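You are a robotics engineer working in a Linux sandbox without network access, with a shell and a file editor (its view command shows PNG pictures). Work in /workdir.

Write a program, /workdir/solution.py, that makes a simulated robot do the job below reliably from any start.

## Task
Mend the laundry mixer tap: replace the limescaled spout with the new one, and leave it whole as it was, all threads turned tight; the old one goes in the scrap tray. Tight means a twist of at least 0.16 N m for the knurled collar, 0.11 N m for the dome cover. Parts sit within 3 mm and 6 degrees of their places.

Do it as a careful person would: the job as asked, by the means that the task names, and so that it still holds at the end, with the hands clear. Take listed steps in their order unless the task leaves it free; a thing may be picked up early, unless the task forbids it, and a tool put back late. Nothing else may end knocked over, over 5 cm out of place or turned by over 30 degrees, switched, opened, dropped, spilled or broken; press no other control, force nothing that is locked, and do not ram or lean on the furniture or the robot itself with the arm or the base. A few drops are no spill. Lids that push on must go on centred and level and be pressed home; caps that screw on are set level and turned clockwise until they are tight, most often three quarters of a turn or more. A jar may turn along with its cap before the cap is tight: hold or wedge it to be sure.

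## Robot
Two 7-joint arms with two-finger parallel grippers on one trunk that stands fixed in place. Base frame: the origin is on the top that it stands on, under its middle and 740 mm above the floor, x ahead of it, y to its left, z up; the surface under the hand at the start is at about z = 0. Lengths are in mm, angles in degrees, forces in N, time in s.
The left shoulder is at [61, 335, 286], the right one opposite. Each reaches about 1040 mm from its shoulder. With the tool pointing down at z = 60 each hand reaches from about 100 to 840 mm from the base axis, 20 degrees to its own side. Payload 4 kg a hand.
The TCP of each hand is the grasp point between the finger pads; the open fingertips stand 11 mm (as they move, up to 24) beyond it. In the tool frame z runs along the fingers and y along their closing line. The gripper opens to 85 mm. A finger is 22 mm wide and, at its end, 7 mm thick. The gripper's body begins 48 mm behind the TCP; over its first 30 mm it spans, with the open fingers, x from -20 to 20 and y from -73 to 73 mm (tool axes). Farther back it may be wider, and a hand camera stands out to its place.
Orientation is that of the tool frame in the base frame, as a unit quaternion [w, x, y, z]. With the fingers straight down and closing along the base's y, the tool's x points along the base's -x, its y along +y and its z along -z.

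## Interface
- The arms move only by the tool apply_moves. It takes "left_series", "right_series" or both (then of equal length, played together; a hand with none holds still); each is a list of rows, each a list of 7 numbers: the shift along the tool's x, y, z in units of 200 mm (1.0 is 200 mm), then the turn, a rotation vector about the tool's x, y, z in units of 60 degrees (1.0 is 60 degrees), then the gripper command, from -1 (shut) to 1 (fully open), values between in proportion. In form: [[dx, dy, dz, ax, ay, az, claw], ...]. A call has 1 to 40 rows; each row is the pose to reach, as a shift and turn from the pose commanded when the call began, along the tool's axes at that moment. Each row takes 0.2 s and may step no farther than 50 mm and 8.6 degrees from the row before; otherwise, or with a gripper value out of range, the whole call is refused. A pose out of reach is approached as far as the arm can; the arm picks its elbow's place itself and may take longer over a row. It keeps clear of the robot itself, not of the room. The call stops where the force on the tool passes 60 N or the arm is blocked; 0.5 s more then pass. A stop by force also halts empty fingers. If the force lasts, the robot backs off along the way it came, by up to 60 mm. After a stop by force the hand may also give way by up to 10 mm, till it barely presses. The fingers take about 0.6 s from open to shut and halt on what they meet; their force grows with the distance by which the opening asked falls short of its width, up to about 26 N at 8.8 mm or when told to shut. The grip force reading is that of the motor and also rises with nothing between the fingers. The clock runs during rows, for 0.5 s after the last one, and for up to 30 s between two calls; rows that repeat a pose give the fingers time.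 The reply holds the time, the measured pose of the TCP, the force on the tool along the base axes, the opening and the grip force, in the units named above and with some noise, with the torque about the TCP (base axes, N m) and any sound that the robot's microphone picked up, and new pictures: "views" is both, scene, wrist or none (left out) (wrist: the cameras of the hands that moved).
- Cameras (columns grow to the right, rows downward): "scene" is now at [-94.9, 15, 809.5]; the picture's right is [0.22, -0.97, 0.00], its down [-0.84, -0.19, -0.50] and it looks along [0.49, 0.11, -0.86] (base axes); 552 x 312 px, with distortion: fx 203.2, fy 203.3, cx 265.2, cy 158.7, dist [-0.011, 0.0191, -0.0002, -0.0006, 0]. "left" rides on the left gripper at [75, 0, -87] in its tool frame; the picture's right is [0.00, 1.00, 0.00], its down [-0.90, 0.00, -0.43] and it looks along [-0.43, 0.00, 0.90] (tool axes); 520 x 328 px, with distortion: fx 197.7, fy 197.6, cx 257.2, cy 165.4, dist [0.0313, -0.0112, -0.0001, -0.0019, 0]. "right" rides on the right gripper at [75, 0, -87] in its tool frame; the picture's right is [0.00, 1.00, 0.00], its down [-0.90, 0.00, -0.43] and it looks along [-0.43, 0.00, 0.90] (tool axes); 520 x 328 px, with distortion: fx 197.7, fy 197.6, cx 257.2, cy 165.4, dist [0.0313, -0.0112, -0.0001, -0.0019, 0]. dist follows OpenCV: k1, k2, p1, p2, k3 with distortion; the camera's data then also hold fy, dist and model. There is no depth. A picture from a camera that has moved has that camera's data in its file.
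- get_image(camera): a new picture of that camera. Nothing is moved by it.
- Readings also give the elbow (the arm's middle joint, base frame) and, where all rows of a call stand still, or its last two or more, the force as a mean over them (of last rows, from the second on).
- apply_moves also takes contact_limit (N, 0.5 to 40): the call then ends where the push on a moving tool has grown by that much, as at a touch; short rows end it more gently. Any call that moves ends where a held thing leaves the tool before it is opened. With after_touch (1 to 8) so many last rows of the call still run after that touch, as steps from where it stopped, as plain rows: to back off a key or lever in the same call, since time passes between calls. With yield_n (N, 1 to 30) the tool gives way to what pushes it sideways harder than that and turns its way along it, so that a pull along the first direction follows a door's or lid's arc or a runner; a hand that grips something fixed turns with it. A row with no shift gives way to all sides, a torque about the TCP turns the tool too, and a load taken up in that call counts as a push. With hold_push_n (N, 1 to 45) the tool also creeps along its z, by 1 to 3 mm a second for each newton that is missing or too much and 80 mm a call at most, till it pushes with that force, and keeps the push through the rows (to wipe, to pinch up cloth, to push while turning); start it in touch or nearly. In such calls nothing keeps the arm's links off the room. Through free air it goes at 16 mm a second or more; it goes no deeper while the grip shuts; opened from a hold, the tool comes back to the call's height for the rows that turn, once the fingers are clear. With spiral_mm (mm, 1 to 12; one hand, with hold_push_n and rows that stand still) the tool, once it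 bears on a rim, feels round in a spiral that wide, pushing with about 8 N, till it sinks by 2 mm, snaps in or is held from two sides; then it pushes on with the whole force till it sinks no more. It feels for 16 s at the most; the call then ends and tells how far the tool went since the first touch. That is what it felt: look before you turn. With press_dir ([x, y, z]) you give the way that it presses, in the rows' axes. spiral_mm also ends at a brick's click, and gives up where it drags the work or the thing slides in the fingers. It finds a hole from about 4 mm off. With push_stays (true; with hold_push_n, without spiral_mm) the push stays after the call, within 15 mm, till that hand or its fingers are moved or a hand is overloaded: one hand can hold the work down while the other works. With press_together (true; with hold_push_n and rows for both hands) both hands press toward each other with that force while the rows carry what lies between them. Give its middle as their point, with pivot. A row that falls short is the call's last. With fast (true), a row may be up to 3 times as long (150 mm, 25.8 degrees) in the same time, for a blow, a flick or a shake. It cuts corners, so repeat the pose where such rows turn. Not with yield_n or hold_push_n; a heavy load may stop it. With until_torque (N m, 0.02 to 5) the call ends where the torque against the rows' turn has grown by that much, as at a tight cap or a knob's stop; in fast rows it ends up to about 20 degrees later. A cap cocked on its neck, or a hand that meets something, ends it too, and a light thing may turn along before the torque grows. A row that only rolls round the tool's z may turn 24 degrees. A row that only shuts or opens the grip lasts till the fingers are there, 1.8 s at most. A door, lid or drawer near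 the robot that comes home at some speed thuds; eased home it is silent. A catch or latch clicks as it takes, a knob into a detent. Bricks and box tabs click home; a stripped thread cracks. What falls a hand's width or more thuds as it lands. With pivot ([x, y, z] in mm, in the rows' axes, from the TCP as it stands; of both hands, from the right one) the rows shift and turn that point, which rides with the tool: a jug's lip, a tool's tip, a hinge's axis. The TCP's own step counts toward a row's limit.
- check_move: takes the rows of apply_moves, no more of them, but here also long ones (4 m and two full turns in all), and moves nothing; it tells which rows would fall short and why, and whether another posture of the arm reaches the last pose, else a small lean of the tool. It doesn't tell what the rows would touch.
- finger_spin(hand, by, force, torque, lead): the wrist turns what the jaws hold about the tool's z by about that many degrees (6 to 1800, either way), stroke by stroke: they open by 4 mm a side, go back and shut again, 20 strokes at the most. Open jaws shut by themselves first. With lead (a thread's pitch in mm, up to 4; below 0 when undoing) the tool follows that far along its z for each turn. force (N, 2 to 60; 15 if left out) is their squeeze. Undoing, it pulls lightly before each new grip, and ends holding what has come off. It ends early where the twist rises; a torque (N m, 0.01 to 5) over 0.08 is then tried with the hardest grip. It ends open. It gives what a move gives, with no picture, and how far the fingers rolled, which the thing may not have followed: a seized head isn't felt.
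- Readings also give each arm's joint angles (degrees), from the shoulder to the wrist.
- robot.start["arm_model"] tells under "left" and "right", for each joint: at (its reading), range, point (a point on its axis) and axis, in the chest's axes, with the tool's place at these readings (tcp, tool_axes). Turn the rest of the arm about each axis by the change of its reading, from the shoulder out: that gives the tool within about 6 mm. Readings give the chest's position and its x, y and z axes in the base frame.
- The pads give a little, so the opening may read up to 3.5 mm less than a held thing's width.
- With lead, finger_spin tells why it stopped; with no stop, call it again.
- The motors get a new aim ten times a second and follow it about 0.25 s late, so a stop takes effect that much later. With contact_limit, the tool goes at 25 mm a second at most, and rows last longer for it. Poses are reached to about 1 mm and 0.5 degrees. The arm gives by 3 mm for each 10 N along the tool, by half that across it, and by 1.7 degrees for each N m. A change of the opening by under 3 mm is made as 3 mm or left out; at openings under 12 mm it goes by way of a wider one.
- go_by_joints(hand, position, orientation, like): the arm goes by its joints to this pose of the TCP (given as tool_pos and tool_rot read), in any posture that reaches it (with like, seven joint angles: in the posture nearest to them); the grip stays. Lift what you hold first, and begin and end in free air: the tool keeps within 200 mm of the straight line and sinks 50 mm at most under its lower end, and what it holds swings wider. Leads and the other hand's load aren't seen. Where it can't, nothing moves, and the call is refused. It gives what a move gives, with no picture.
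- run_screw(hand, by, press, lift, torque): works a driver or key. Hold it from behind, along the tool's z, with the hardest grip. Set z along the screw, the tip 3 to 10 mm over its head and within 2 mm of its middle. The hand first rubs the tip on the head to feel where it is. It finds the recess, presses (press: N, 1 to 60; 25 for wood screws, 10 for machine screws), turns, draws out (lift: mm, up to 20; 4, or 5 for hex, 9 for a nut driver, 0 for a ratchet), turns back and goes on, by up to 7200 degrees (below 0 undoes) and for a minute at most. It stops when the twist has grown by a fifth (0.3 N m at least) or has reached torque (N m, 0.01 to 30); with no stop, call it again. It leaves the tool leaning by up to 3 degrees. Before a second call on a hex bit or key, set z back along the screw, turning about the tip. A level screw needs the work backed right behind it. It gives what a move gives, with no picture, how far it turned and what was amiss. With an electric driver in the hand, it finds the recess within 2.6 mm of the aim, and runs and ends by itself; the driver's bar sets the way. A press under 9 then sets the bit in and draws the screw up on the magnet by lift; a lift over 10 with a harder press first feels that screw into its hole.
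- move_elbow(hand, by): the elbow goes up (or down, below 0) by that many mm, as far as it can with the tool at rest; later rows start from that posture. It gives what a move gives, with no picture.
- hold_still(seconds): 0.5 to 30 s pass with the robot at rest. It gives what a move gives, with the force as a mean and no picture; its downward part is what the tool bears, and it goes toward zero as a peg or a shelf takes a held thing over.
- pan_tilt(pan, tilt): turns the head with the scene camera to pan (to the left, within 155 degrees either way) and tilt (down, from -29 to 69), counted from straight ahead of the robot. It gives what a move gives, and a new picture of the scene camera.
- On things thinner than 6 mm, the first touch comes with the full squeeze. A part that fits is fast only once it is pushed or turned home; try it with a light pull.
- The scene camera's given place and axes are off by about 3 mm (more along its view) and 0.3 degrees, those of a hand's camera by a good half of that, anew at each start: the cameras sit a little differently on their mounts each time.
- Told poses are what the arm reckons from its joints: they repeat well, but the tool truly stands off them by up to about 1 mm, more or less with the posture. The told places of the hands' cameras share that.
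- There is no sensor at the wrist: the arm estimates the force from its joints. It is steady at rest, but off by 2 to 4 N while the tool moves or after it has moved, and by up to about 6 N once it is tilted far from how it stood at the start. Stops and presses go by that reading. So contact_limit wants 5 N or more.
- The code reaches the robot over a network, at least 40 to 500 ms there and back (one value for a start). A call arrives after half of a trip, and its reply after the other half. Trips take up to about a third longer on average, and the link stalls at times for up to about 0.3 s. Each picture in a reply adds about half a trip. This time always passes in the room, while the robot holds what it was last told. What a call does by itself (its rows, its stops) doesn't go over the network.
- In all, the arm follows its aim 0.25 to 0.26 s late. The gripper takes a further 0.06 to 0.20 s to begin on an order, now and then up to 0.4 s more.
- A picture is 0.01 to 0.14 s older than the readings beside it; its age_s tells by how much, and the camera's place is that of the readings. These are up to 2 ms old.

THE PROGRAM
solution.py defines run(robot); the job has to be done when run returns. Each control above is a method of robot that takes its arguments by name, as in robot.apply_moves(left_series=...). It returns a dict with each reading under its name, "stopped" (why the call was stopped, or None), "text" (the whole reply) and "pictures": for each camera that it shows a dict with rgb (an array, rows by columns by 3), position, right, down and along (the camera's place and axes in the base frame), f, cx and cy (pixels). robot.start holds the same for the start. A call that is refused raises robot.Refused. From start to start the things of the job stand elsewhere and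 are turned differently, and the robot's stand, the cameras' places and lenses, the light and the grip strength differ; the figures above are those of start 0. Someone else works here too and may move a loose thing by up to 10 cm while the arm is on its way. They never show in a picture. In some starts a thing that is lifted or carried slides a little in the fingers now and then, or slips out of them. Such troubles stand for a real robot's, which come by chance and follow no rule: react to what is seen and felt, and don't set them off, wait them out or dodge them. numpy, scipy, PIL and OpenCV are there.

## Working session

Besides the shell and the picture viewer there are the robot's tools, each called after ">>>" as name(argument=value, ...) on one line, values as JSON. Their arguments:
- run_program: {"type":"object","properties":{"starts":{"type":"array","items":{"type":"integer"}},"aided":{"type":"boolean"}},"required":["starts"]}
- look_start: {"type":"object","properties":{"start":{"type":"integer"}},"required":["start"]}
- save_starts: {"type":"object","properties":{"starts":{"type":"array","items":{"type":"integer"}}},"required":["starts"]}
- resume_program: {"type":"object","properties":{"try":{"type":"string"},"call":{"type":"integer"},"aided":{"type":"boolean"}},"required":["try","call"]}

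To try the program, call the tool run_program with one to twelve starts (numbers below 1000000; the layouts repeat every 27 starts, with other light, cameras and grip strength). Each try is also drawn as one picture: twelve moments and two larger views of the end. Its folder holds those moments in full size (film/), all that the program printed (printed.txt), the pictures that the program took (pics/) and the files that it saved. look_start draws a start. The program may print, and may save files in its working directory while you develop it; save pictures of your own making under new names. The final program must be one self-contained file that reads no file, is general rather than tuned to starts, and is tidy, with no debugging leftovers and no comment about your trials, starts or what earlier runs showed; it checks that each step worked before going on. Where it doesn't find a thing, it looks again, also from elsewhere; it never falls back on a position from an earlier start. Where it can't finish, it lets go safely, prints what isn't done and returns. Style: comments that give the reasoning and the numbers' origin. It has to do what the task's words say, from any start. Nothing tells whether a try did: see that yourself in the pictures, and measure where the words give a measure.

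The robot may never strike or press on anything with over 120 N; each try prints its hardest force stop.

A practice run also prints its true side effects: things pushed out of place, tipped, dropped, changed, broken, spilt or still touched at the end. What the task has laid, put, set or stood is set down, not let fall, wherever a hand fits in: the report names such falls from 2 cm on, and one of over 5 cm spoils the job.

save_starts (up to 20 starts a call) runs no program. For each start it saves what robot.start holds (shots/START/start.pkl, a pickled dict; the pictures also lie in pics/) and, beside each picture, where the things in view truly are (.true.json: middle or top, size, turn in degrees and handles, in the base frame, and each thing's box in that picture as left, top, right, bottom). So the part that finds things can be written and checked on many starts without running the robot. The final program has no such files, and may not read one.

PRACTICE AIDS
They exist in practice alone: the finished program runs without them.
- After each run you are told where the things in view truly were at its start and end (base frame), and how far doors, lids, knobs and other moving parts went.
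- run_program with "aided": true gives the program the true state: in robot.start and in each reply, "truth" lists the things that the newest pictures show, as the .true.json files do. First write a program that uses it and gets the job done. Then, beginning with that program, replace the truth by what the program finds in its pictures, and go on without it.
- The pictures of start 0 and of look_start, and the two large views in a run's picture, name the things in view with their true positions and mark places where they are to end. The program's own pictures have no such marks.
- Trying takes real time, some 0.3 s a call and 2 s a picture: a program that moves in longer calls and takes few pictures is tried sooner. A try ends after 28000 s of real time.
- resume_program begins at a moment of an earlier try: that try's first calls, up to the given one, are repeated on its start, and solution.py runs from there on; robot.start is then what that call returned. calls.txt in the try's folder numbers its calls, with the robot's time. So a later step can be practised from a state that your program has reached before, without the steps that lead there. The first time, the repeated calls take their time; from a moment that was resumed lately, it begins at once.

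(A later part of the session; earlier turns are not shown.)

>>> run_program(starts=[11,12,13,14,15,16,17,18,19,20,22,23], aided=true)

```text
start 11: the program ran to its end; ended at 697 s after 309 calls; force stops 0; side effects: none; picture: runs/032_start11/film.png
truly, at the start (base frame, mm): new spout middle [436.0, -227.0, 59.0], turned -101.0 degrees; glide ring middle [419.0, -50.0, 134.0], turned -90.0 degrees; knurled collar middle [420.0, -50.0, 145.0], turned -90.0 degrees; dome cover middle [420.0, -50.0, 160.0], turned -90.0 degrees; tap handle middle [382.0, -50.0, 190.0], turned -90.0 degrees; limescaled spout middle [341.0, -50.0, 117.0], turned -90.0 degrees; mixer scrap top [366.0, 188.0, 4.0], turned -62.0 degrees; scrap tray middle [366.0, 188.0, 14.0], turned -62.0 degrees
truly, at the end (base frame, mm): new spout middle [436.0, -227.0, 59.0], turned -101.0 degrees; glide ring middle [419.0, -50.0, 134.0], turned -90.0 degrees; knurled collar middle [420.0, -50.0, 145.0], turned -90.0 degrees; dome cover middle [420.0, -50.0, 160.0], turned -90.0 degrees; tap handle middle [731.0, 5.0, 17.0], turned 143.0 degrees; limescaled spout middle [341.0, -50.0, 117.0], turned -90.0 degrees; mixer scrap top [366.0, 188.0, 4.0], turned -62.0 degrees
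handle: it slipped out of the fingers
handle: neither arm reaches it
handle: neither arm reaches it
handle: neither arm reaches it
handle: neither arm reaches it
handle: neither arm reaches it
handle: neither arm reaches it
handle: neither arm reaches it
Not done: take off the handle; take off the dome cover; take off the collar; take off the glide ring; put the old spout in the tray; fit the new spout; put back the glide ring; put back the collar; put back the dome cover; set the spout straight; put back the handle

start 12: the program ran to its end; ended at 3218 s after 1688 calls; force stops 0; side effects: none; picture: runs/032_start12/film.png
truly, at the start (base frame, mm): new spout middle [298.0, -245.0, 59.0], turned -120.0 degrees; glide ring middle [369.0, -50.0, 134.0], turned -90.0 degrees; knurled collar middle [370.0, -50.0, 145.0], turned -90.0 degrees; dome cover middle [370.0, -50.0, 160.0], turned -90.0 degrees; tap handle middle [332.0, -50.0, 190.0], turned -90.0 degrees; limescaled spout middle [291.0, -50.0, 117.0], turned -90.0 degrees; mixer scrap top [459.0, 174.0, 4.0], turned -122.0 degrees; scrap tray middle [459.0, 174.0, 14.0], turned -122.0 degrees; spout stand middle [307.0, -250.0, 24.0], turned -120.0 degrees
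truly, at the end (base frame, mm): new spout middle [323.0, 12.0, 117.0], turned -143.0 degrees; glide ring middle [370.0, -50.0, 135.0], turned 48.0 degrees; knurled collar middle [370.0, -50.0, 145.0], turned 0.0 degrees; dome cover middle [420.0, -418.0, 9.0], turned -151.0 degrees; tap handle middle [256.0, 85.0, 20.0], turned -29.0 degrees; limescaled spout middle [463.0, 176.0, 31.0], turned -123.0 degrees; mixer scrap top [459.0, 177.0, 4.0], turned -123.0 degrees; spout stand middle [268.0, -300.0, 24.0], turned -131.0 degrees
dome cover: it slipped out of the fingers
collar: it slipped out of the fingers
glide ring: it slipped out of the fingers
old spout: it slipped out of the fingers
new spout: it slipped out of the fingers
collar: it does not get tight
collar: it does not get tight
collar: it no longer lies where it was
collar: it does not get tight
collar: it does not get tight
collar: it does not get tight
collar: it does not get tight
collar: it does not get tight
Not done: put back the collar; put back the dome cover; set the spout straight; put back the handle

start 13: the program ran to its end; ended at 3078 s after 1284 calls; force stops 0; side effects: mixer collar was dropped, not set down; mixer old spout was dropped, not set down; mixer handle was dropped, not set down; picture: runs/032_start13/film.png
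truly, at the start (base frame, mm): new spout middle [273.0, -266.0, 59.0], turned -61.0 degrees; glide ring middle [369.0, 0.0, 134.0], turned -90.0 degrees; knurled collar middle [370.0, 0.0, 145.0], turned -90.0 degrees; dome cover middle [370.0, 0.0, 160.0], turned -90.0 degrees; tap handle middle [332.0, 0.0, 190.0], turned -90.0 degrees; limescaled spout middle [291.0, 0.0, 117.0], turned -90.0 degrees; mixer scrap top [318.0, 281.0, 4.0], turned -97.0 degrees
truly, at the end (base frame, mm): new spout middle [292.0, 0.0, 118.0], turned -91.0 degrees; glide ring middle [370.0, -1.0, 135.0], turned -150.0 degrees; knurled collar middle [370.0, 0.0, 145.0], turned -62.0 degrees; dome cover middle [370.0, 0.0, 160.0], turned -78.0 degrees; tap handle middle [332.0, 0.0, 190.0], turned -90.0 degrees; limescaled spout middle [322.0, 280.0, 31.0], turned -96.0 degrees; mixer scrap top [318.0, 281.0, 4.0], turned -97.0 degrees; spout stand middle [282.0, -261.0, 24.0], turned -61.0 degrees; scrap tray middle [318.0, 281.0, 14.0], turned -97.0 degrees
dome cover: it slipped out of the fingers
collar: it slipped out of the fingers
old spout: it slipped out of the fingers
new spout: it slipped out of the fingers
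glide ring: it slipped out of the fingers
glide ring: the right arm did not arrive: out of reach
glide ring: cannot get it to lie upright
collar: it no longer lies where it was
handle: it slipped out of the fingers
The tap is mended.

start 14: the program ran to its end; ended at 1733 s after 770 calls; force stops 0; side effects: none; picture: runs/032_start14/film.png
truly, at the start (base frame, mm): new spout middle [320.0, -278.0, 59.0], turned -59.0 degrees; glide ring middle [369.0, 0.0, 134.0], turned -90.0 degrees; knurled collar middle [370.0, 0.0, 145.0], turned -90.0 degrees; dome cover middle [370.0, 0.0, 160.0], turned -90.0 degrees; tap handle middle [332.0, 0.0, 190.0], turned -90.0 degrees; limescaled spout middle [291.0, 0.0, 117.0], turned -90.0 degrees; mixer scrap top [296.0, 319.0, 4.0], turned -72.0 degrees; spout stand middle [329.0, -273.0, 24.0], turned -59.0 degrees; leaflet middle [641.0, -210.0, 133.0], turned -81.0 degrees; scrap tray middle [296.0, 319.0, 14.0], turned -72.0 degrees
truly, at the end (base frame, mm): new spout middle [320.0, -278.0, 59.0], turned -59.0 degrees; glide ring middle [413.0, 47.0, 54.0], turned -85.0 degrees; knurled collar middle [460.0, 191.0, 6.0], turned -14.0 degrees; dome cover middle [530.0, 120.0, 9.0], turned -14.0 degrees; tap handle middle [313.0, 177.0, 20.0], turned -61.0 degrees; limescaled spout middle [292.0, -2.0, 117.0], turned -88.0 degrees; mixer scrap top [296.0, 319.0, 4.0], turned -72.0 degrees; scrap tray middle [296.0, 319.0, 14.0], turned -72.0 degrees; spout stand middle [329.0, -273.0, 24.0], turned -59.0 degrees
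handle: it slipped out of the fingers
glide ring: it slipped out of the fingers
glide ring: the right arm did not arrive: out of reach
glide ring: the right arm did not arrive: out of reach
glide ring: the fingers did not find it
glide ring: the right arm did not arrive: out of reach
glide ring: the right arm did not arrive: out of reach
glide ring: neither arm reaches it
glide ring: neither arm reaches it
Not done: take off the glide ring; put the old spout in the tray; fit the new spout; put back the glide ring; put back the collar; put back the dome cover; set the spout straight; put back the handle

start 15: the program ran to its end; ended at 888 s after 424 calls; force stops 0; side effects: mixer old spout was dropped, not set down; picture: runs/032_start15/film.png
truly, at the start (base frame, mm): new spout middle [222.0, -115.0, 59.0], turned -89.0 degrees; glide ring middle [269.0, 50.0, 134.0], turned -90.0 degrees; knurled collar middle [270.0, 50.0, 145.0], turned -90.0 degrees; dome cover middle [270.0, 50.0, 160.0], turned -90.0 degrees; tap handle middle [232.0, 50.0, 190.0], turned -90.0 degrees; limescaled spout middle [191.0, 50.0, 117.0], turned -90.0 degrees; mixer scrap top [306.0, 315.0, 4.0], turned -117.0 degrees; leaflet middle [485.0, -173.0, 133.0], turned -87.0 degrees; spout stand middle [233.0, -114.0, 24.0], turned -89.0 degrees
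truly, at the end (base frame, mm): new spout middle [99.0, -84.0, 45.0], turned 101.0 degrees; glide ring middle [491.0, 207.0, 4.0], turned 168.0 degrees; knurled collar middle [573.0, 192.0, 6.0], turned -16.0 degrees; dome cover middle [510.0, 269.0, 9.0], turned 23.0 degrees; tap handle middle [440.0, 137.0, 20.0], turned -31.0 degrees; limescaled spout middle [316.0, 298.0, 31.0], turned -111.0 degrees; mixer scrap top [316.0, 306.0, 4.0], turned -114.0 degrees; spout stand middle [232.0, -117.0, 24.0], turned -87.0 degrees
collar: it slipped out of the fingers
glide ring: it slipped out of the fingers
glide ring: it slipped out of the fingers
old spout: it slipped out of the fingers
new spout: it slipped out of the fingers
new spout: the left arm did not arrive: out of reach
new spout: the left arm did not arrive: out of reach
new spout: the left arm did not arrive: out of reach
new spout: the left arm did not arrive: out of reach
new spout: the left arm did not arrive: out of reach
new spout: the left arm did not arrive: out of reach
new spout: the left arm did not arrive: out of reach
Not done: fit the new spout; put back the glide ring; put back the collar; put back the dome cover; set the spout straight; put back the handle

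start 16: the program ran to its end; ended at 2947 s after 1284 calls; force stops 0; side effects: mixer old spout was dropped, not set down; mixer collar was dropped, not set down; mixer handle was dropped, not set down; picture: runs/032_start16/film.png
truly, at the start (base frame, mm): new spout middle [298.0, -248.0, 59.0], turned -110.0 degrees; glide ring middle [419.0, -50.0, 134.0], turned -90.0 degrees; knurled collar middle [420.0, -50.0, 145.0], turned -90.0 degrees; dome cover middle [420.0, -50.0, 160.0], turned -90.0 degrees; tap handle middle [382.0, -50.0, 190.0], turned -90.0 degrees; limescaled spout middle [341.0, -50.0, 117.0], turned -90.0 degrees; mixer scrap top [328.0, 240.0, 4.0], turned -96.0 degrees; scrap tray middle [328.0, 240.0, 14.0], turned -96.0 degrees
truly, at the end (base frame, mm): new spout middle [342.0, -50.0, 118.0], turned -90.0 degrees; glide ring middle [421.0, -50.0, 134.0], turned -152.0 degrees; knurled collar middle [420.0, -50.0, 145.0], turned 40.0 degrees; dome cover middle [420.0, -50.0, 160.0], turned 71.0 degrees; tap handle middle [382.0, -50.0, 190.0], turned -90.0 degrees; limescaled spout middle [333.0, 247.0, 31.0], turned -96.0 degrees; mixer scrap top [332.0, 244.0, 4.0], turned -95.0 degrees; spout stand middle [313.0, -250.0, 24.0], turned -108.0 degrees
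dome cover: it slipped out of the fingers
collar: it slipped out of the fingers
glide ring: it slipped out of the fingers
old spout: it slipped out of the fingers
new spout: it slipped out of the fingers
new spout: it does not go on
new spout: it does not go on
handle: it slipped out of the fingers
handle: the left arm did not arrive: out of reach
handle: the left arm did not arrive: out of reach
handle: neither arm reaches it
The tap is mended.

start 17: the program ran to its end; ended at 1132 s after 541 calls; force stops 0; side effects: none; picture: runs/032_start17/film.png
truly, at the start (base frame, mm): new spout middle [227.0, -397.0, 59.0], turned -80.0 degrees; glide ring middle [369.0, -150.0, 134.0], turned -90.0 degrees; knurled collar middle [370.0, -150.0, 145.0], turned -90.0 degrees; dome cover middle [370.0, -150.0, 160.0], turned -90.0 degrees; tap handle middle [332.0, -150.0, 190.0], turned -90.0 degrees; limescaled spout middle [291.0, -150.0, 117.0], turned -90.0 degrees; mixer scrap top [216.0, 121.0, 4.0], turned -103.0 degrees; leaflet middle [559.0, -488.0, 133.0], turned -84.0 degrees; spout stand middle [237.0, -395.0, 24.0], turned -80.0 degrees
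truly, at the end (base frame, mm): new spout middle [614.0, 131.0, 27.0], turned 150.0 degrees; glide ring middle [630.0, -140.0, 4.0], turned -89.0 degrees; knurled collar middle [487.0, 50.0, 6.0], turned 53.0 degrees; dome cover middle [419.0, 51.0, 9.0], turned -6.0 degrees; tap handle middle [527.0, -87.0, 20.0], turned -29.0 degrees; limescaled spout middle [222.0, 119.0, 31.0], turned -105.0 degrees; mixer scrap top [216.0, 121.0, 4.0], turned -103.0 degrees; spout stand middle [237.0, -395.0, 24.0], turned -80.0 degrees; leaflet middle [559.0, -488.0, 133.0], turned -84.0 degrees
handle: it slipped out of the fingers
dome cover: it slipped out of the fingers
collar: it slipped out of the fingers
old spout: it slipped out of the fingers
new spout: it slipped out of the fingers
new spout: neither arm reaches
new spout: neither arm reaches
new spout: neither arm reaches
new spout: neither arm reaches
new spout: neither arm reaches
new spout: neither arm reaches
new spout: neither arm reaches
Not done: fit the new spout; put back the glide ring; put back the collar; put back the dome cover; set the spout straight; put back the handle

start 18: the program ran to its end; ended at 1299 s after 680 calls; force stops 0; side effects: none; picture: runs/032_start18/film.png
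truly, at the start (base frame, mm): new spout middle [223.0, -171.0, 59.0], turned -86.0 degrees; glide ring middle [319.0, 50.0, 134.0], turned -90.0 degrees; knurled collar middle [320.0, 50.0, 145.0], turned -90.0 degrees; dome cover middle [320.0, 50.0, 160.0], turned -90.0 degrees; tap handle middle [282.0, 50.0, 190.0], turned -90.0 degrees; limescaled spout middle [241.0, 50.0, 117.0], turned -90.0 degrees; mixer scrap top [308.0, 365.0, 4.0], turned -114.0 degrees; leaflet middle [520.0, -219.0, 133.0], turned -107.0 degrees
truly, at the end (base frame, mm): new spout middle [242.0, 49.0, 118.0], turned -90.0 degrees; glide ring middle [320.0, 50.0, 135.0], turned -150.0 degrees; knurled collar middle [320.0, 50.0, 145.0], turned 13.0 degrees; dome cover middle [320.0, 50.0, 160.0], turned 25.0 degrees; tap handle middle [282.0, 50.0, 190.0], turned -90.0 degrees; limescaled spout middle [313.0, 365.0, 31.0], turned -114.0 degrees; mixer scrap top [308.0, 365.0, 4.0], turned -114.0 degrees; scrap tray middle [308.0, 365.0, 14.0], turned -114.0 degrees
dome cover: it slipped out of the fingers
glide ring: it slipped out of the fingers
old spout: it slipped out of the fingers
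new spout: it slipped out of the fingers
collar: it slipped out of the fingers
handle: it slipped out of the fingers
The tap is mended.

start 19: the program ran to its end; ended at 1232 s after 494 calls; force stops 0; side effects: mixer old spout was dropped, not set down; picture: runs/032_start19/film.png
truly, at the start (base frame, mm): new spout middle [344.0, -291.0, 59.0], turned -89.0 degrees; glide ring middle [369.0, -100.0, 134.0], turned -90.0 degrees; knurled collar middle [370.0, -100.0, 145.0], turned -90.0 degrees; dome cover middle [370.0, -100.0, 160.0], turned -90.0 degrees; tap handle middle [332.0, -100.0, 190.0], turned -90.0 degrees; limescaled spout middle [291.0, -100.0, 117.0], turned -90.0 degrees; mixer scrap top [264.0, 123.0, 4.0], turned -77.0 degrees; spout stand middle [355.0, -290.0, 24.0], turned -89.0 degrees; scrap tray middle [264.0, 123.0, 14.0], turned -77.0 degrees
truly, at the end (base frame, mm): new spout middle [344.0, -291.0, 59.0], turned -89.0 degrees; glide ring middle [540.0, 209.0, 4.0], turned -34.0 degrees; knurled collar middle [443.0, 176.0, 6.0], turned -124.0 degrees; dome cover middle [601.0, 129.0, 9.0], turned -6.0 degrees; tap handle middle [501.0, 73.0, 20.0], turned -150.0 degrees; limescaled spout middle [268.0, 19.0, 31.0], turned 104.0 degrees; mixer scrap top [264.0, 125.0, 4.0], turned -76.0 degrees; spout stand middle [355.0, -290.0, 24.0], turned -89.0 degrees
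collar: it slipped out of the fingers
old spout: it slipped out of the fingers
old spout: the fingers did not find it
old spout: the fingers did not find it
old spout: the right arm did not arrive: out of reach
old spout: the fingers did not find it
old spout: the right arm did not arrive: out of reach
old spout: the right arm did not arrive: out of reach
old spout: the right arm did not arrive: out of reach
Not done: put the old spout in the tray; fit the new spout; put back the glide ring; put back the collar; put back the dome cover; set the spout straight; put back the handle

start 20: the program ran to its end; ended at 1482 s after 758 calls; force stops 0; side effects: none; picture: runs/032_start20/film.png
truly, at the start (base frame, mm): new spout middle [336.0, -310.0, 59.0], turned -71.0 degrees; glide ring middle [319.0, -50.0, 134.0], turned -90.0 degrees; knurled collar middle [320.0, -50.0, 145.0], turned -90.0 degrees; dome cover middle [320.0, -50.0, 160.0], turned -90.0 degrees; tap handle middle [282.0, -50.0, 190.0], turned -90.0 degrees; limescaled spout middle [241.0, -50.0, 117.0], turned -90.0 degrees; mixer scrap top [339.0, 237.0, 4.0], turned -72.0 degrees; scrap tray middle [339.0, 237.0, 14.0], turned -72.0 degrees; spout stand middle [346.0, -306.0, 24.0], turned -71.0 degrees
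truly, at the end (base frame, mm): new spout middle [242.0, -51.0, 118.0], turned -90.0 degrees; glide ring middle [321.0, -50.0, 134.0], turned 15.0 degrees; knurled collar middle [320.0, -50.0, 145.0], turned 14.0 degrees; dome cover middle [320.0, -50.0, 160.0], turned -13.0 degrees; tap handle middle [282.0, -50.0, 190.0], turned -89.0 degrees; limescaled spout middle [341.0, 238.0, 31.0], turned -72.0 degrees; mixer scrap top [339.0, 237.0, 4.0], turned -72.0 degrees; spout stand middle [346.0, -306.0, 24.0], turned -71.0 degrees
collar: it slipped out of the fingers
glide ring: it slipped out of the fingers
old spout: it slipped out of the fingers
new spout: it slipped out of the fingers
dome cover: it slipped out of the fingers
handle: it slipped out of the fingers
The tap is mended.

start 22: the program ran to its end; ended at 614 s after 349 calls; force stops 0; side effects: none; picture: runs/032_start22/film.png
truly, at the start (base frame, mm): new spout middle [406.0, -376.0, 59.0], turned -83.0 degrees; glide ring middle [369.0, -100.0, 134.0], turned -90.0 degrees; knurled collar middle [370.0, -100.0, 145.0], turned -90.0 degrees; dome cover middle [370.0, -100.0, 160.0], turned -90.0 degrees; tap handle middle [332.0, -100.0, 190.0], turned -90.0 degrees; limescaled spout middle [291.0, -100.0, 117.0], turned -90.0 degrees; mixer scrap top [241.0, 127.0, 4.0], turned -104.0 degrees
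truly, at the end (base frame, mm): new spout middle [406.0, -376.0, 59.0], turned -83.0 degrees; glide ring middle [419.0, 248.0, 4.0], turned -33.0 degrees; knurled collar middle [589.0, 130.0, 6.0], turned -3.0 degrees; dome cover middle [498.0, 180.0, 9.0], turned -2.0 degrees; tap handle middle [487.0, 59.0, 20.0], turned -120.0 degrees; limescaled spout middle [248.0, 128.0, 31.0], turned -105.0 degrees; mixer scrap top [241.0, 127.0, 4.0], turned -104.0 degrees; spout stand middle [417.0, -375.0, 24.0], turned -83.0 degrees
old spout: it slipped out of the fingers
new spout: neither arm reaches
new spout: neither arm reaches
new spout: neither arm reaches
new spout: neither arm reaches
new spout: neither arm reaches
new spout: neither arm reaches
new spout: neither arm reaches
new spout: neither arm reaches
Not done: fit the new spout; put back the glide ring; put back the collar; put back the dome cover; set the spout straight; put back the handle

start 23: the program ran to its end; ended at 1582 s after 767 calls; force stops 0; side effects: mixer old spout was dropped, not set down; picture: runs/032_start23/film.png
truly, at the start (base frame, mm): new spout middle [295.0, -303.0, 59.0], turned -67.0 degrees; glide ring middle [419.0, -50.0, 134.0], turned -90.0 degrees; knurled collar middle [420.0, -50.0, 145.0], turned -90.0 degrees; dome cover middle [420.0, -50.0, 160.0], turned -90.0 degrees; tap handle middle [382.0, -50.0, 190.0], turned -90.0 degrees; limescaled spout middle [341.0, -50.0, 117.0], turned -90.0 degrees; mixer scrap top [505.0, 261.0, 4.0], turned -97.0 degrees
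truly, at the end (base frame, mm): new spout middle [342.0, -50.0, 118.0], turned -90.0 degrees; glide ring middle [421.0, -50.0, 134.0], turned 176.0 degrees; knurled collar middle [420.0, -50.0, 145.0], turned 38.0 degrees; dome cover middle [420.0, -50.0, 160.0], turned 114.0 degrees; tap handle middle [382.0, -50.0, 190.0], turned -90.0 degrees; limescaled spout middle [513.0, 260.0, 31.0], turned -96.0 degrees; mixer scrap top [506.0, 261.0, 4.0], turned -97.0 degrees; spout stand middle [305.0, -299.0, 24.0], turned -67.0 degrees
dome cover: it slipped out of the fingers
dome cover: it does not come free
glide ring: it slipped out of the fingers
old spout: it slipped out of the fingers
new spout: it slipped out of the fingers
new spout: the fingers did not find it
new spout: it slipped out of the fingers
collar: it slipped out of the fingers
handle: it slipped out of the fingers
The tap is mended.
```

```bash
cd /workdir; n=$(grep -n "TROUBLE new spout" runs/032_start22/log.txt | head -1 | cut -d: -f1); sed -n "$((n-24)),$((n+1))p" runs/032_start22/log.txt | cut -c1-420; grep "^SPOUT\|^PLAN" runs/032_start22/log.txt; ls -d runs/*_start22 runs/*_start103 2>/dev/null
```

```text
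#255 t564 r call<move<lower<scrap p 257.5 125.7 45.3 h -15.1 tl 10.9 -2.7 F 0.9 0.7 -0.7 Mz 0.04 w 20.8 g 35 J 78 44 8 97 9 39 -95 stopped in row 25 (right hand): the force on the tool changed by as much as was asked; the commanded pose now lies on the row's line, as far along as the tool got
#256 t566 r call<move<lower<scrap p 257.7 125.6 45.3 h -15.0 tl 10.9 -2.7 F 0.6 0.2 -0.8 Mz 0.02 w 20.8 g 35 J 78 44 8 97 9 40 -95 stopped in row 3 (right hand): the force on the tool changed by as much as was asked; the commanded pose now lies on the row's line, as far along as the tool got
TRAYZ 1.5
#257 t567 r call<jaws<scrap<insist p 257.7 125.7 45.3 h -15.0 tl 11.4 -3.0 F 1.0 0.3 1.6 Mz -0.07 w 44.8 g 0 J 79 44 8 97 10 40 -95
#258 t569 r call<move<rise<scrap p 256.6 125.4 250.1 h -15.0 tl 11.3 -2.9 F 0.2 0.0 -0.9 Mz -0.08 w 44.8 g 0 J 79 27 8 82 9 70 -90
#259 t571 r call<jaws<surround<hunt p 256.6 125.4 249.8 h -15.5 tl 11.3 -2.9 F -0.2 0.4 -0.4 Mz -0.04 w 84.8 g 0 J 79 28 8 82 9 70 -90
#260 t572 r call<move<rise<travel p 257.0 125.4 299.7 h -15.5 tl 11.3 -2.9 F -0.7 -0.8 -0.4 Mz -0.26 w 84.8 g 0 J 79 26 8 76 9 78 -89
#261 t575 r call<move<go<travel p 268.6 98.9 299.1 h -52.1 tl 0.1 0.1 F 0.1 -1.3 0.8 Mz -0.08 w 84.8 g 0 J 73 24 14 78 -5 79 -111
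#262 pic right look<circle<surround<hunt
#263 t580 r call<move<go<travel p 259.5 161.9 299.8 h 68.2 tl 0.2 -0.1 F -0.2 -2.0 0.4 Mz -0.06 w 84.8 g 0 J 61 32 -14 65 7 84 -5
#264 pic right look<circle<surround<hunt
#265 t584 r call<move<go<travel p 209.9 122.9 299.7 h -171.7 tl 0.2 0.0 F 1.4 -0.5 1.9 Mz -0.03 w 84.8 g 0 J 47 29 -42 77 19 81 100
#266 pic right look<circle<surround<hunt
TRAY 0.78 (241.6 127.8 0.0 h165.0)
#267 check right hand would fall short: row 4, 5, 6, 7, 8 (row 4: joint 6, 7 at its end (1 is at the shoulder); short by 51.0 mm and 113.0 degrees; another posture of the arm reaches the last pose)
#268 check right hand would fall short: row 6, 7 (row 6: joint 6, 7 at its end (1 is at the shoulder); short by 60.0 mm and 72.0 degrees; another posture of the arm reaches the last pose)
#269 check right hand would fall short: row 4, 5, 6, 7, 8 (row 4: joint 6, 7 at its end (1 is at the shoulder); short by 49.0 mm and 110.0 degrees; another posture of the arm reaches the last pose)
#270 check right hand would fall short: row 6, 7 (row 6: joint 6, 7 at its end (1 is at the shoulder); short by 65.0 mm and 77.0 degrees; another posture of the arm reaches the last pose)
#271 check right hand would fall short: row 4, 5, 6, 7, 8 (row 4: joint 6, 7 at its end (1 is at the shoulder); short by 47.0 mm and 107.0 degrees; another posture of the arm reaches the last pose)
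#272 check right hand would fall short: row 6, 7 (row 6: joint 6, 7 at its end (1 is at the shoulder); short by 69.0 mm and 81.0 degrees; another posture of the arm reaches the last pose)
#273 check right hand would fall short: row 4, 5, 6, 7, 8 (row 4: joint 6, 7 at its end (1 is at the shoulder); short by 47.0 mm and 104.0 degrees; another posture of the arm reaches the last pose)
#274 check right hand would fall short: row 6, 7 (row 6: joint 6, 7 at its end (1 is at the shoulder); short by 72.0 mm and 85.0 degrees; another posture of the arm reaches the last pose)
#275 check right hand would fall short: row 4, 5, 6, 7, 8 (row 4: joint 6, 7 at its end (1 is at the shoulder); short by 45.0 mm and 101.0 degrees; another posture of the arm reaches the last pose)
PRINT new spout: neither arm reaches
TROUBLE new spout Trouble('neither arm reaches')
#276 t587 r call<jaws<let_go<insist p 209.8 123.1 299.9 h -171.9 tl 0.2 0.0 F 1.3 -0.4 1.9 Mz -0.03 w 84.8 g 0 J 47 29 -42 77 19 81 100
SPOUT 0.53 (487.1 -367.7 20.0 h-172.0)
SPOUT 0.77 (485.0 -367.2 20.0 h-172.0)
PLAN right 0 0.5 (323.7 105.8 8.9 h165.0)
PLAN right 0 0.46 (323.7 105.8 8.9 h165.0)
runs/024_start103
runs/032_start22
```

```bash
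cd /workdir && wc -l src/*.py && cat src/a_head.py src/c_arm.py
```

```text
  160 src/a_head.py
  235 src/b_things.py
  212 src/b_view.py
  201 src/c_arm.py
  711 src/d_job.py
   19 src/x_check.py
   31 src/x_dev.py
   29 src/x_drop.py
   43 src/x_drops.py
  142 src/x_stubjob.py
   21 src/x_torque.py
   60 src/x_truth.py
   35 src/z_rec.py
 1899 total
"""Mend the laundry mixer tap.

The tap is a stack on one upright axis: from the top a snap-on handle, a screwed dome cover, a
screwed collar, a loose glide ring and the spout's sleeve. The program takes the four small parts
off and lays them on free spots, puts the old spout in the tray, slides the new one on, and builds
the stack up again. Things are found by matching their outlines to edges in the pictures; heights
and tightness are felt. Whatever slips out of the fingers is sought, set upright and taken again.

Lengths are in mm, angles in degrees, forces in N. The table top is z = 0. Sizes of the tap and its
parts are measured on the things themselves; those of the robot come from its description.
"""
import contextlib
import functools
import itertools
from dataclasses import dataclass

import cv2
import numpy as np
from scipy.spatial.transform import Rotation

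UP = np.array([0.0, 0.0, 1.0])
CAMERA_OFFSET = 75.0    # of a hand's camera, along the tool's x
WRIST = 310.0           # from the TCP back to the wrist joint, by the arm's model
PLATE_TOP = 50.0        # the tap stands in the middle of a plate of 150 x 210
SLEEVE_ON_TAP = 78.5    # height of a seated spout's lower rim
SLEEVE_ON_STAND = 20.0
STEM_TOP = 189.0        # the square stem is the top of the bare tap
TRAY_FLOOR = 4.0        # the tray is 270 x 160 with walls 28 high
PITCH = 1.3             # of both threads
CLEAR_Z = 250.0         # a TCP this high has its fingertips above the handle, which ends at 210
LOOK_Z = 300.0          # and this high above the standing leaflet, which ends at 265
SPOUT_Z = 260.0         # a spout carried this high has its sleeve 20 above the stem
PLAY = 22.0             # by how much the jaws stand wider than what they come down round
SLIDE = 9.0             # how far a thing may have slid in the fingers and still count as seated


class Trouble(Exception):
    """A step did not work."""


class Lost(Trouble):
    """A thing is no longer where it was, and has to be sought round the given place."""

    def __init__(self, text, near):
        super().__init__(text)
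        self.near = near


# ---------------------------------------------------------------- geometry

def wrap(angle):
    return (angle + 180.0) % 360.0 - 180.0


def along(heading):
    a = np.radians(heading)
    return np.array([np.cos(a), np.sin(a), 0.0])


def heading_of(v):
    return float(np.degrees(np.arctan2(v[1], v[0])))


def at(xy, z):
    return np.array([xy[0], xy[1], z], float)


def apart(a, b):
    """Distance as seen from above."""
    return np.linalg.norm((a - b)[..., :2], axis=-1)


def best(options):
    """The option whose first item, its merit, is highest."""
    return max(options, key=lambda option: option[0])


def turned(rotvec):
    return Rotation.from_rotvec(rotvec, degrees=True).as_matrix()


def rotvec_of(R):
    return Rotation.from_matrix(R).as_rotvec(degrees=True)


def tip_length(opening):
    """How far the fingertips stand beyond the TCP: they swing on links of 57 mm, from 11 when open to 24."""
    return np.sqrt(57.15 ** 2 - (opening / 2 - 5.3) ** 2) - 32.2


@dataclass
class Pose:
    p: np.ndarray
    R: np.ndarray

    @staticmethod
    def level(p, heading=0.0):
        return Pose(np.asarray(p, float), turned(heading * UP))

    def __matmul__(self, other):
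        return Pose(self.p + self.R @ other.p, self.R @ other.R)

    def inverse(self):
        return Pose(-self.R.T @ self.p, self.R.T)

    def place(self, points):
        return self.p + np.asarray(points, float) @ self.R.T

    def raised_to(self, z):
        return Pose(at(self.p, z), self.R)

    def shifted(self, by):
        return Pose(self.p + by, self.R)

    def spun(self, angle):
        """Turned on the spot about the vertical."""
        return Pose(self.p, turned(angle * UP) @ self.R)

    @property
    def heading(self):
        return heading_of(self.R[:, 0])

    @property
    def tilt(self):
        return float(np.degrees(np.arccos(np.clip(self.R[2, 2], -1, 1))))

    @property
    def rest(self):
        """Height and attitude alone, without place and heading."""
        return Pose(self.p * UP, self.spun(-self.heading).R)


def flat(z):
    return Pose.level(z * UP)


def tool_axes(heading, lean=(0, 0, 0)):
    """The tool pointing down with its camera toward the heading, then leaned by a rotation vector."""
    x = along(heading)
    return np.column_stack([x, np.cross(-UP, x), -UP]) @ turned(lean)


def heading_and_lean(R):
    """The inverse of tool_axes."""
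    axis = np.cross(-UP, R[:, 2])
    size = np.linalg.norm(axis)
    lean = axis / max(size, 1e-9) * np.degrees(np.arctan2(size, -R[2, 2]))
    upright = turned(-lean) @ R
    return heading_of(upright[:, 0]), upright.T @ lean


def hand(p, heading, lean=(0, 0, 0)):
    return Pose(np.asarray(p, float), tool_axes(heading, lean))


def camera_over(p, z, heading):
    """The tool pose that has the camera straight above p, where a wrong height does not shift what it sees."""
    return hand(at(p, z) - CAMERA_OFFSET * along(heading), heading)


# ---------------------------------------------------------------- one arm

class Arm:
    """Moves in the base frame. The pose last commanded is kept as aim, heading and lean.

    The heading is not wrapped: the last joint turns 175 degrees either way from the bearing, the
    direction from the shoulder to the tool, so the way round to a new heading matters.
    """

    def __init__(self, robot, side):
        self.robot, self.side = robot, side
        self.sign = 1 if side == "left" else -1
        self.shoulder = np.array([61.0, 335.0 * self.sign, 286.0])
        self.holding = None                         # the opening at which it took what it holds
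        self.mount, self.axis = np.zeros(6), None   # its camera's correction, and the tap's axis as it sees it
        self.read(robot.start)
        self.claw = min(1.0, self.opening / 42.5 - 1)
        self.take_bearings()

    def read(self, reply):
        def get(key):
            return np.array(reply[f"{self.side}_{key}"], float)

        w, x, y, z = get("tool_rot")
        self.R = Rotation.from_quat([x, y, z, w]).as_matrix()
        self.pos, self.force, self.moment = get("tool_pos"), get("ft_force"), get("moment")
        self.joints, self.opening, self.text = get("joint angles"), float(get("opening")), reply["text"]

    def adopt(self):
        """Take the measured pose as the commanded one, as the robot does after a stop."""
        self.aim = self.pos.copy()
        heading, self.lean = heading_and_lean(self.R)
        self.heading += wrap(heading - self.heading)

    def take_bearings(self):
        self.heading = self.bearing(self.pos) - self.sign * self.joints[6]
        self.adopt()

    def check_hold(self):
        if self.holding and (self.opening < max(self.holding - 5, 1.5) or "left the tool" in self.text):
            self.holding = None
            raise Lost("it slipped out of the fingers", self.pos)

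    @property
    def pose(self):
        return Pose(self.pos, self.R)

    @property
    def sideways(self):
        return np.linalg.norm(self.lean) > 40

    def bearing(self, p):
        return heading_of(p - self.shoulder)

    def unwound(self, pose):
        heading, lean = heading_and_lean(pose.R)
        bearing = self.bearing(pose.p)
        return pose.p, bearing + wrap(heading - bearing), lean

    def roll(self, pose):
        return abs(self.unwound(pose)[1] - self.bearing(pose.p))

    def strain(self, pose):
        """0 for an easy pose, infinite out of reach. The wrist gets from 245 to 730 mm away from the shoulder."""
        span = np.linalg.norm(pose.p - WRIST * pose.R[:, 2] - self.shoulder)
        return abs(span - 480) / 240 + (self.roll(pose) / 160) ** 3 if 256 < span < 715 else np.inf

    def within_reach(self, p):
        """The nearest place at that height which a tool pointing down reaches, away from the arm's own foot."""
        farthest = np.sqrt(710 ** 2 - (p[2] + WRIST - self.shoulder[2]) ** 2)
        return at(self.shoulder, p[2]) + np.clip(apart(p, self.shoulder), 220, farthest) * along(self.bearing(p))

    def reachable(self, pose):
        return pose if np.isfinite(self.strain(pose)) else Pose(self.within_reach(pose.p), pose.R)

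    def reaches(self, route):
        """Whether the robot itself says that it can follow these poses."""
        stations = [(self.aim, self.heading, self.lean)]
        for pose in route:
            last, goal = stations[-1], self.unwound(pose)
            n = int(abs(goal[1] - last[1]) // 60) + 1
            stations += [self._between(last, goal, k / n) for k in range(1, n + 1)]
        try:
            return "fall short" not in self.robot.check_move(**self._rows(stations[1:]))["text"]
        except self.robot.Refused:
            return False

    @staticmethod
    def _between(a, b, share):
        return tuple(u + share * (v - u) for u, v in zip(a, b))

    def _rows(self, stations):
        back = tool_axes(self.heading, self.lean).T
        rows = [[*(back @ (p - self.aim) / 200), *(rotvec_of(back @ tool_axes(heading, lean)) / 60), self.claw]
                for p, heading, lean in stations]
        return {self.side + "_series": rows}

    def _play(self, stations, **options):
        reply = self.robot.apply_moves(**self._rows(stations), **options)
        self.read(reply)
        start, (self.aim, self.heading, self.lean) = self.aim, stations[-1]
        stop = reply["stopped"] or ("out of reach" if "out of reach" in self.text else None)
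        way = self.aim - start
        if stop and "on the row's line" in self.text and way @ way > 0.01:
            self.aim = start + way * ((self.pos - start) @ way) / (way @ way)
        elif stop:
            self.adopt()
        self.check_hold()
        return stop

    def move(self, p=None, heading=None, lean=None, step=35.0, turn=8.0, **options):
        """A straight move in rows of at most step mm and turn degrees. Gives why it stopped early, or None."""
        start = (self.aim, self.heading, self.lean)
        goal = tuple(old if new is None else new for old, new in zip(start, (p, heading, lean)))
        angle = abs(goal[1] - self.heading) + np.linalg.norm(goal[2] - self.lean)
        n = max(1, int(np.ceil(max(np.linalg.norm(goal[0] - self.aim) / step, angle / turn))))
        speeds = np.r_[0.3, 0.7, np.ones(n - 1), 0.7, 0.3] if step > 15 and n > 1 else np.ones(n)
        stations = [self._between(start, goal, share) for share in np.cumsum(speeds) / speeds.sum()]
        per_call = int(min(40, 170 * n / max(angle, 1.0)))      # a row's rotation vector has to stay under 180
        for k in range(0, len(stations), per_call):
            stop = self._play(stations[k:k + per_call], **options)
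            if stop:
                return stop
        return None

    def go(self, pose):
        stop = self.move(*self.unwound(pose))
        if stop:
            raise Trouble(f"the {self.side} arm did not arrive: {stop}")
        self.aim = self.aim + 0.15 * (self.pos - self.aim)      # so that the kept aim cannot drift from the robot's

    def rise(self, z):
        """Straight up, and toward the shoulder only where the reach runs out, once the low things are passed."""
        goal = self.reachable(Pose(at(self.aim, z), self.R)).p
        for p in [at(self.aim, min(z, 120))] * int(apart(goal, self.aim) > 0) + [goal]:
            if self.aim[2] < p[2] - 1 and self.move(p):
                raise Trouble(f"the {self.side} arm could not rise")

    def lift_elbow(self):
        """The elbow sinks sideways as the wrist turns to and fro; high up it is clear of the room."""
        if abs(self.joints[2]) > 45:
            self.read(self.robot.move_elbow(hand=self.side, by=250))
            self.check_hold()

    def travel(self, pose, z=CLEAR_Z):
        """Up to z, across, and down to the pose. A hand that comes from higher up crosses above the leaflet."""
        self.rise(z)
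        self.lift_elbow()
        self.go(self.reachable(pose.raised_to(max(z, pose.p[2], min(self.aim[2], LOOK_Z)))))
        self.lift_elbow()
        if np.linalg.norm(pose.p - self.aim) > 1:
            self.go(pose)

    def swing(self, pose):
        """Turn the tool far by the joints, which keeps the elbow up. In one go it would sag more than is allowed."""
        for tool in hand(*self._between((self.aim, self.heading, self.lean), self.unwound(pose), 0.5)), pose:
            x, y, z, w = Rotation.from_matrix(tool.R).as_quat()
            like = [-self.sign * self.bearing(tool.p - WRIST * tool.R[:, 2]), 10, 0, 100, 0, 70, 0]
            goal = {"position": list(tool.p), "orientation": [w, x, y, z], "like": like}
            self.read(self.robot.go_by_joints(hand=self.side, **goal))
            self.take_bearings()
            self.check_hold()

    def line_up(self, pose):
        """Come down the last 8 mm to a pose, taking out on the way what the arm stands off sideways."""
        p, heading, lean = self.unwound(pose)
        self.move(p + 8 * UP, self.heading + wrap(heading - self.heading), lean, step=12)
        for above in (4.0, 0.0):
            self.move(p + above * UP - at(self.pos - self.aim, 0), step=12)

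    def lower(self, z, step=2.0):
        """Down to z or till something bears, and gives the height. A brush stops a call too, so it tries again."""
        for _ in range(12):
            before = self.pos[2]
            self.move(at(self.aim, z), step=step, contact_limit=7)
            self.aim[2], step = self.pos[2], min(step, 2.0)
            if self.pos[2] < z + 1 or before - self.pos[2] < 1:
                break
        return self.pos[2]

    def wriggle(self):
        """Feel round for the bore with a thing that bears on an edge."""
        self._play([(self.aim, self.heading, self.lean)] * 2, hold_push_n=10, spiral_mm=3,
                   press_dir=list(self.R.T @ -UP))
        self.adopt()

    def look(self):
        return View(self.robot.get_image(camera=self.side)["pictures"][self.side], self.opening, self.mount)

    def jaws(self, opening):
        self.holding = None
        self.claw = float(np.clip(opening / 42.5 - 1, -1, 1))
        self._play([(self.aim, self.heading, self.lean)])

    def grasp(self, width, slack=3.5):
        """Shut the jaws, and tell whether they hold something that wide; the pads give by up to 3.5 mm."""
        self.jaws(0)
        self.holding = self.opening if abs(self.opening - width) < slack else None
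        return bool(self.holding)
```

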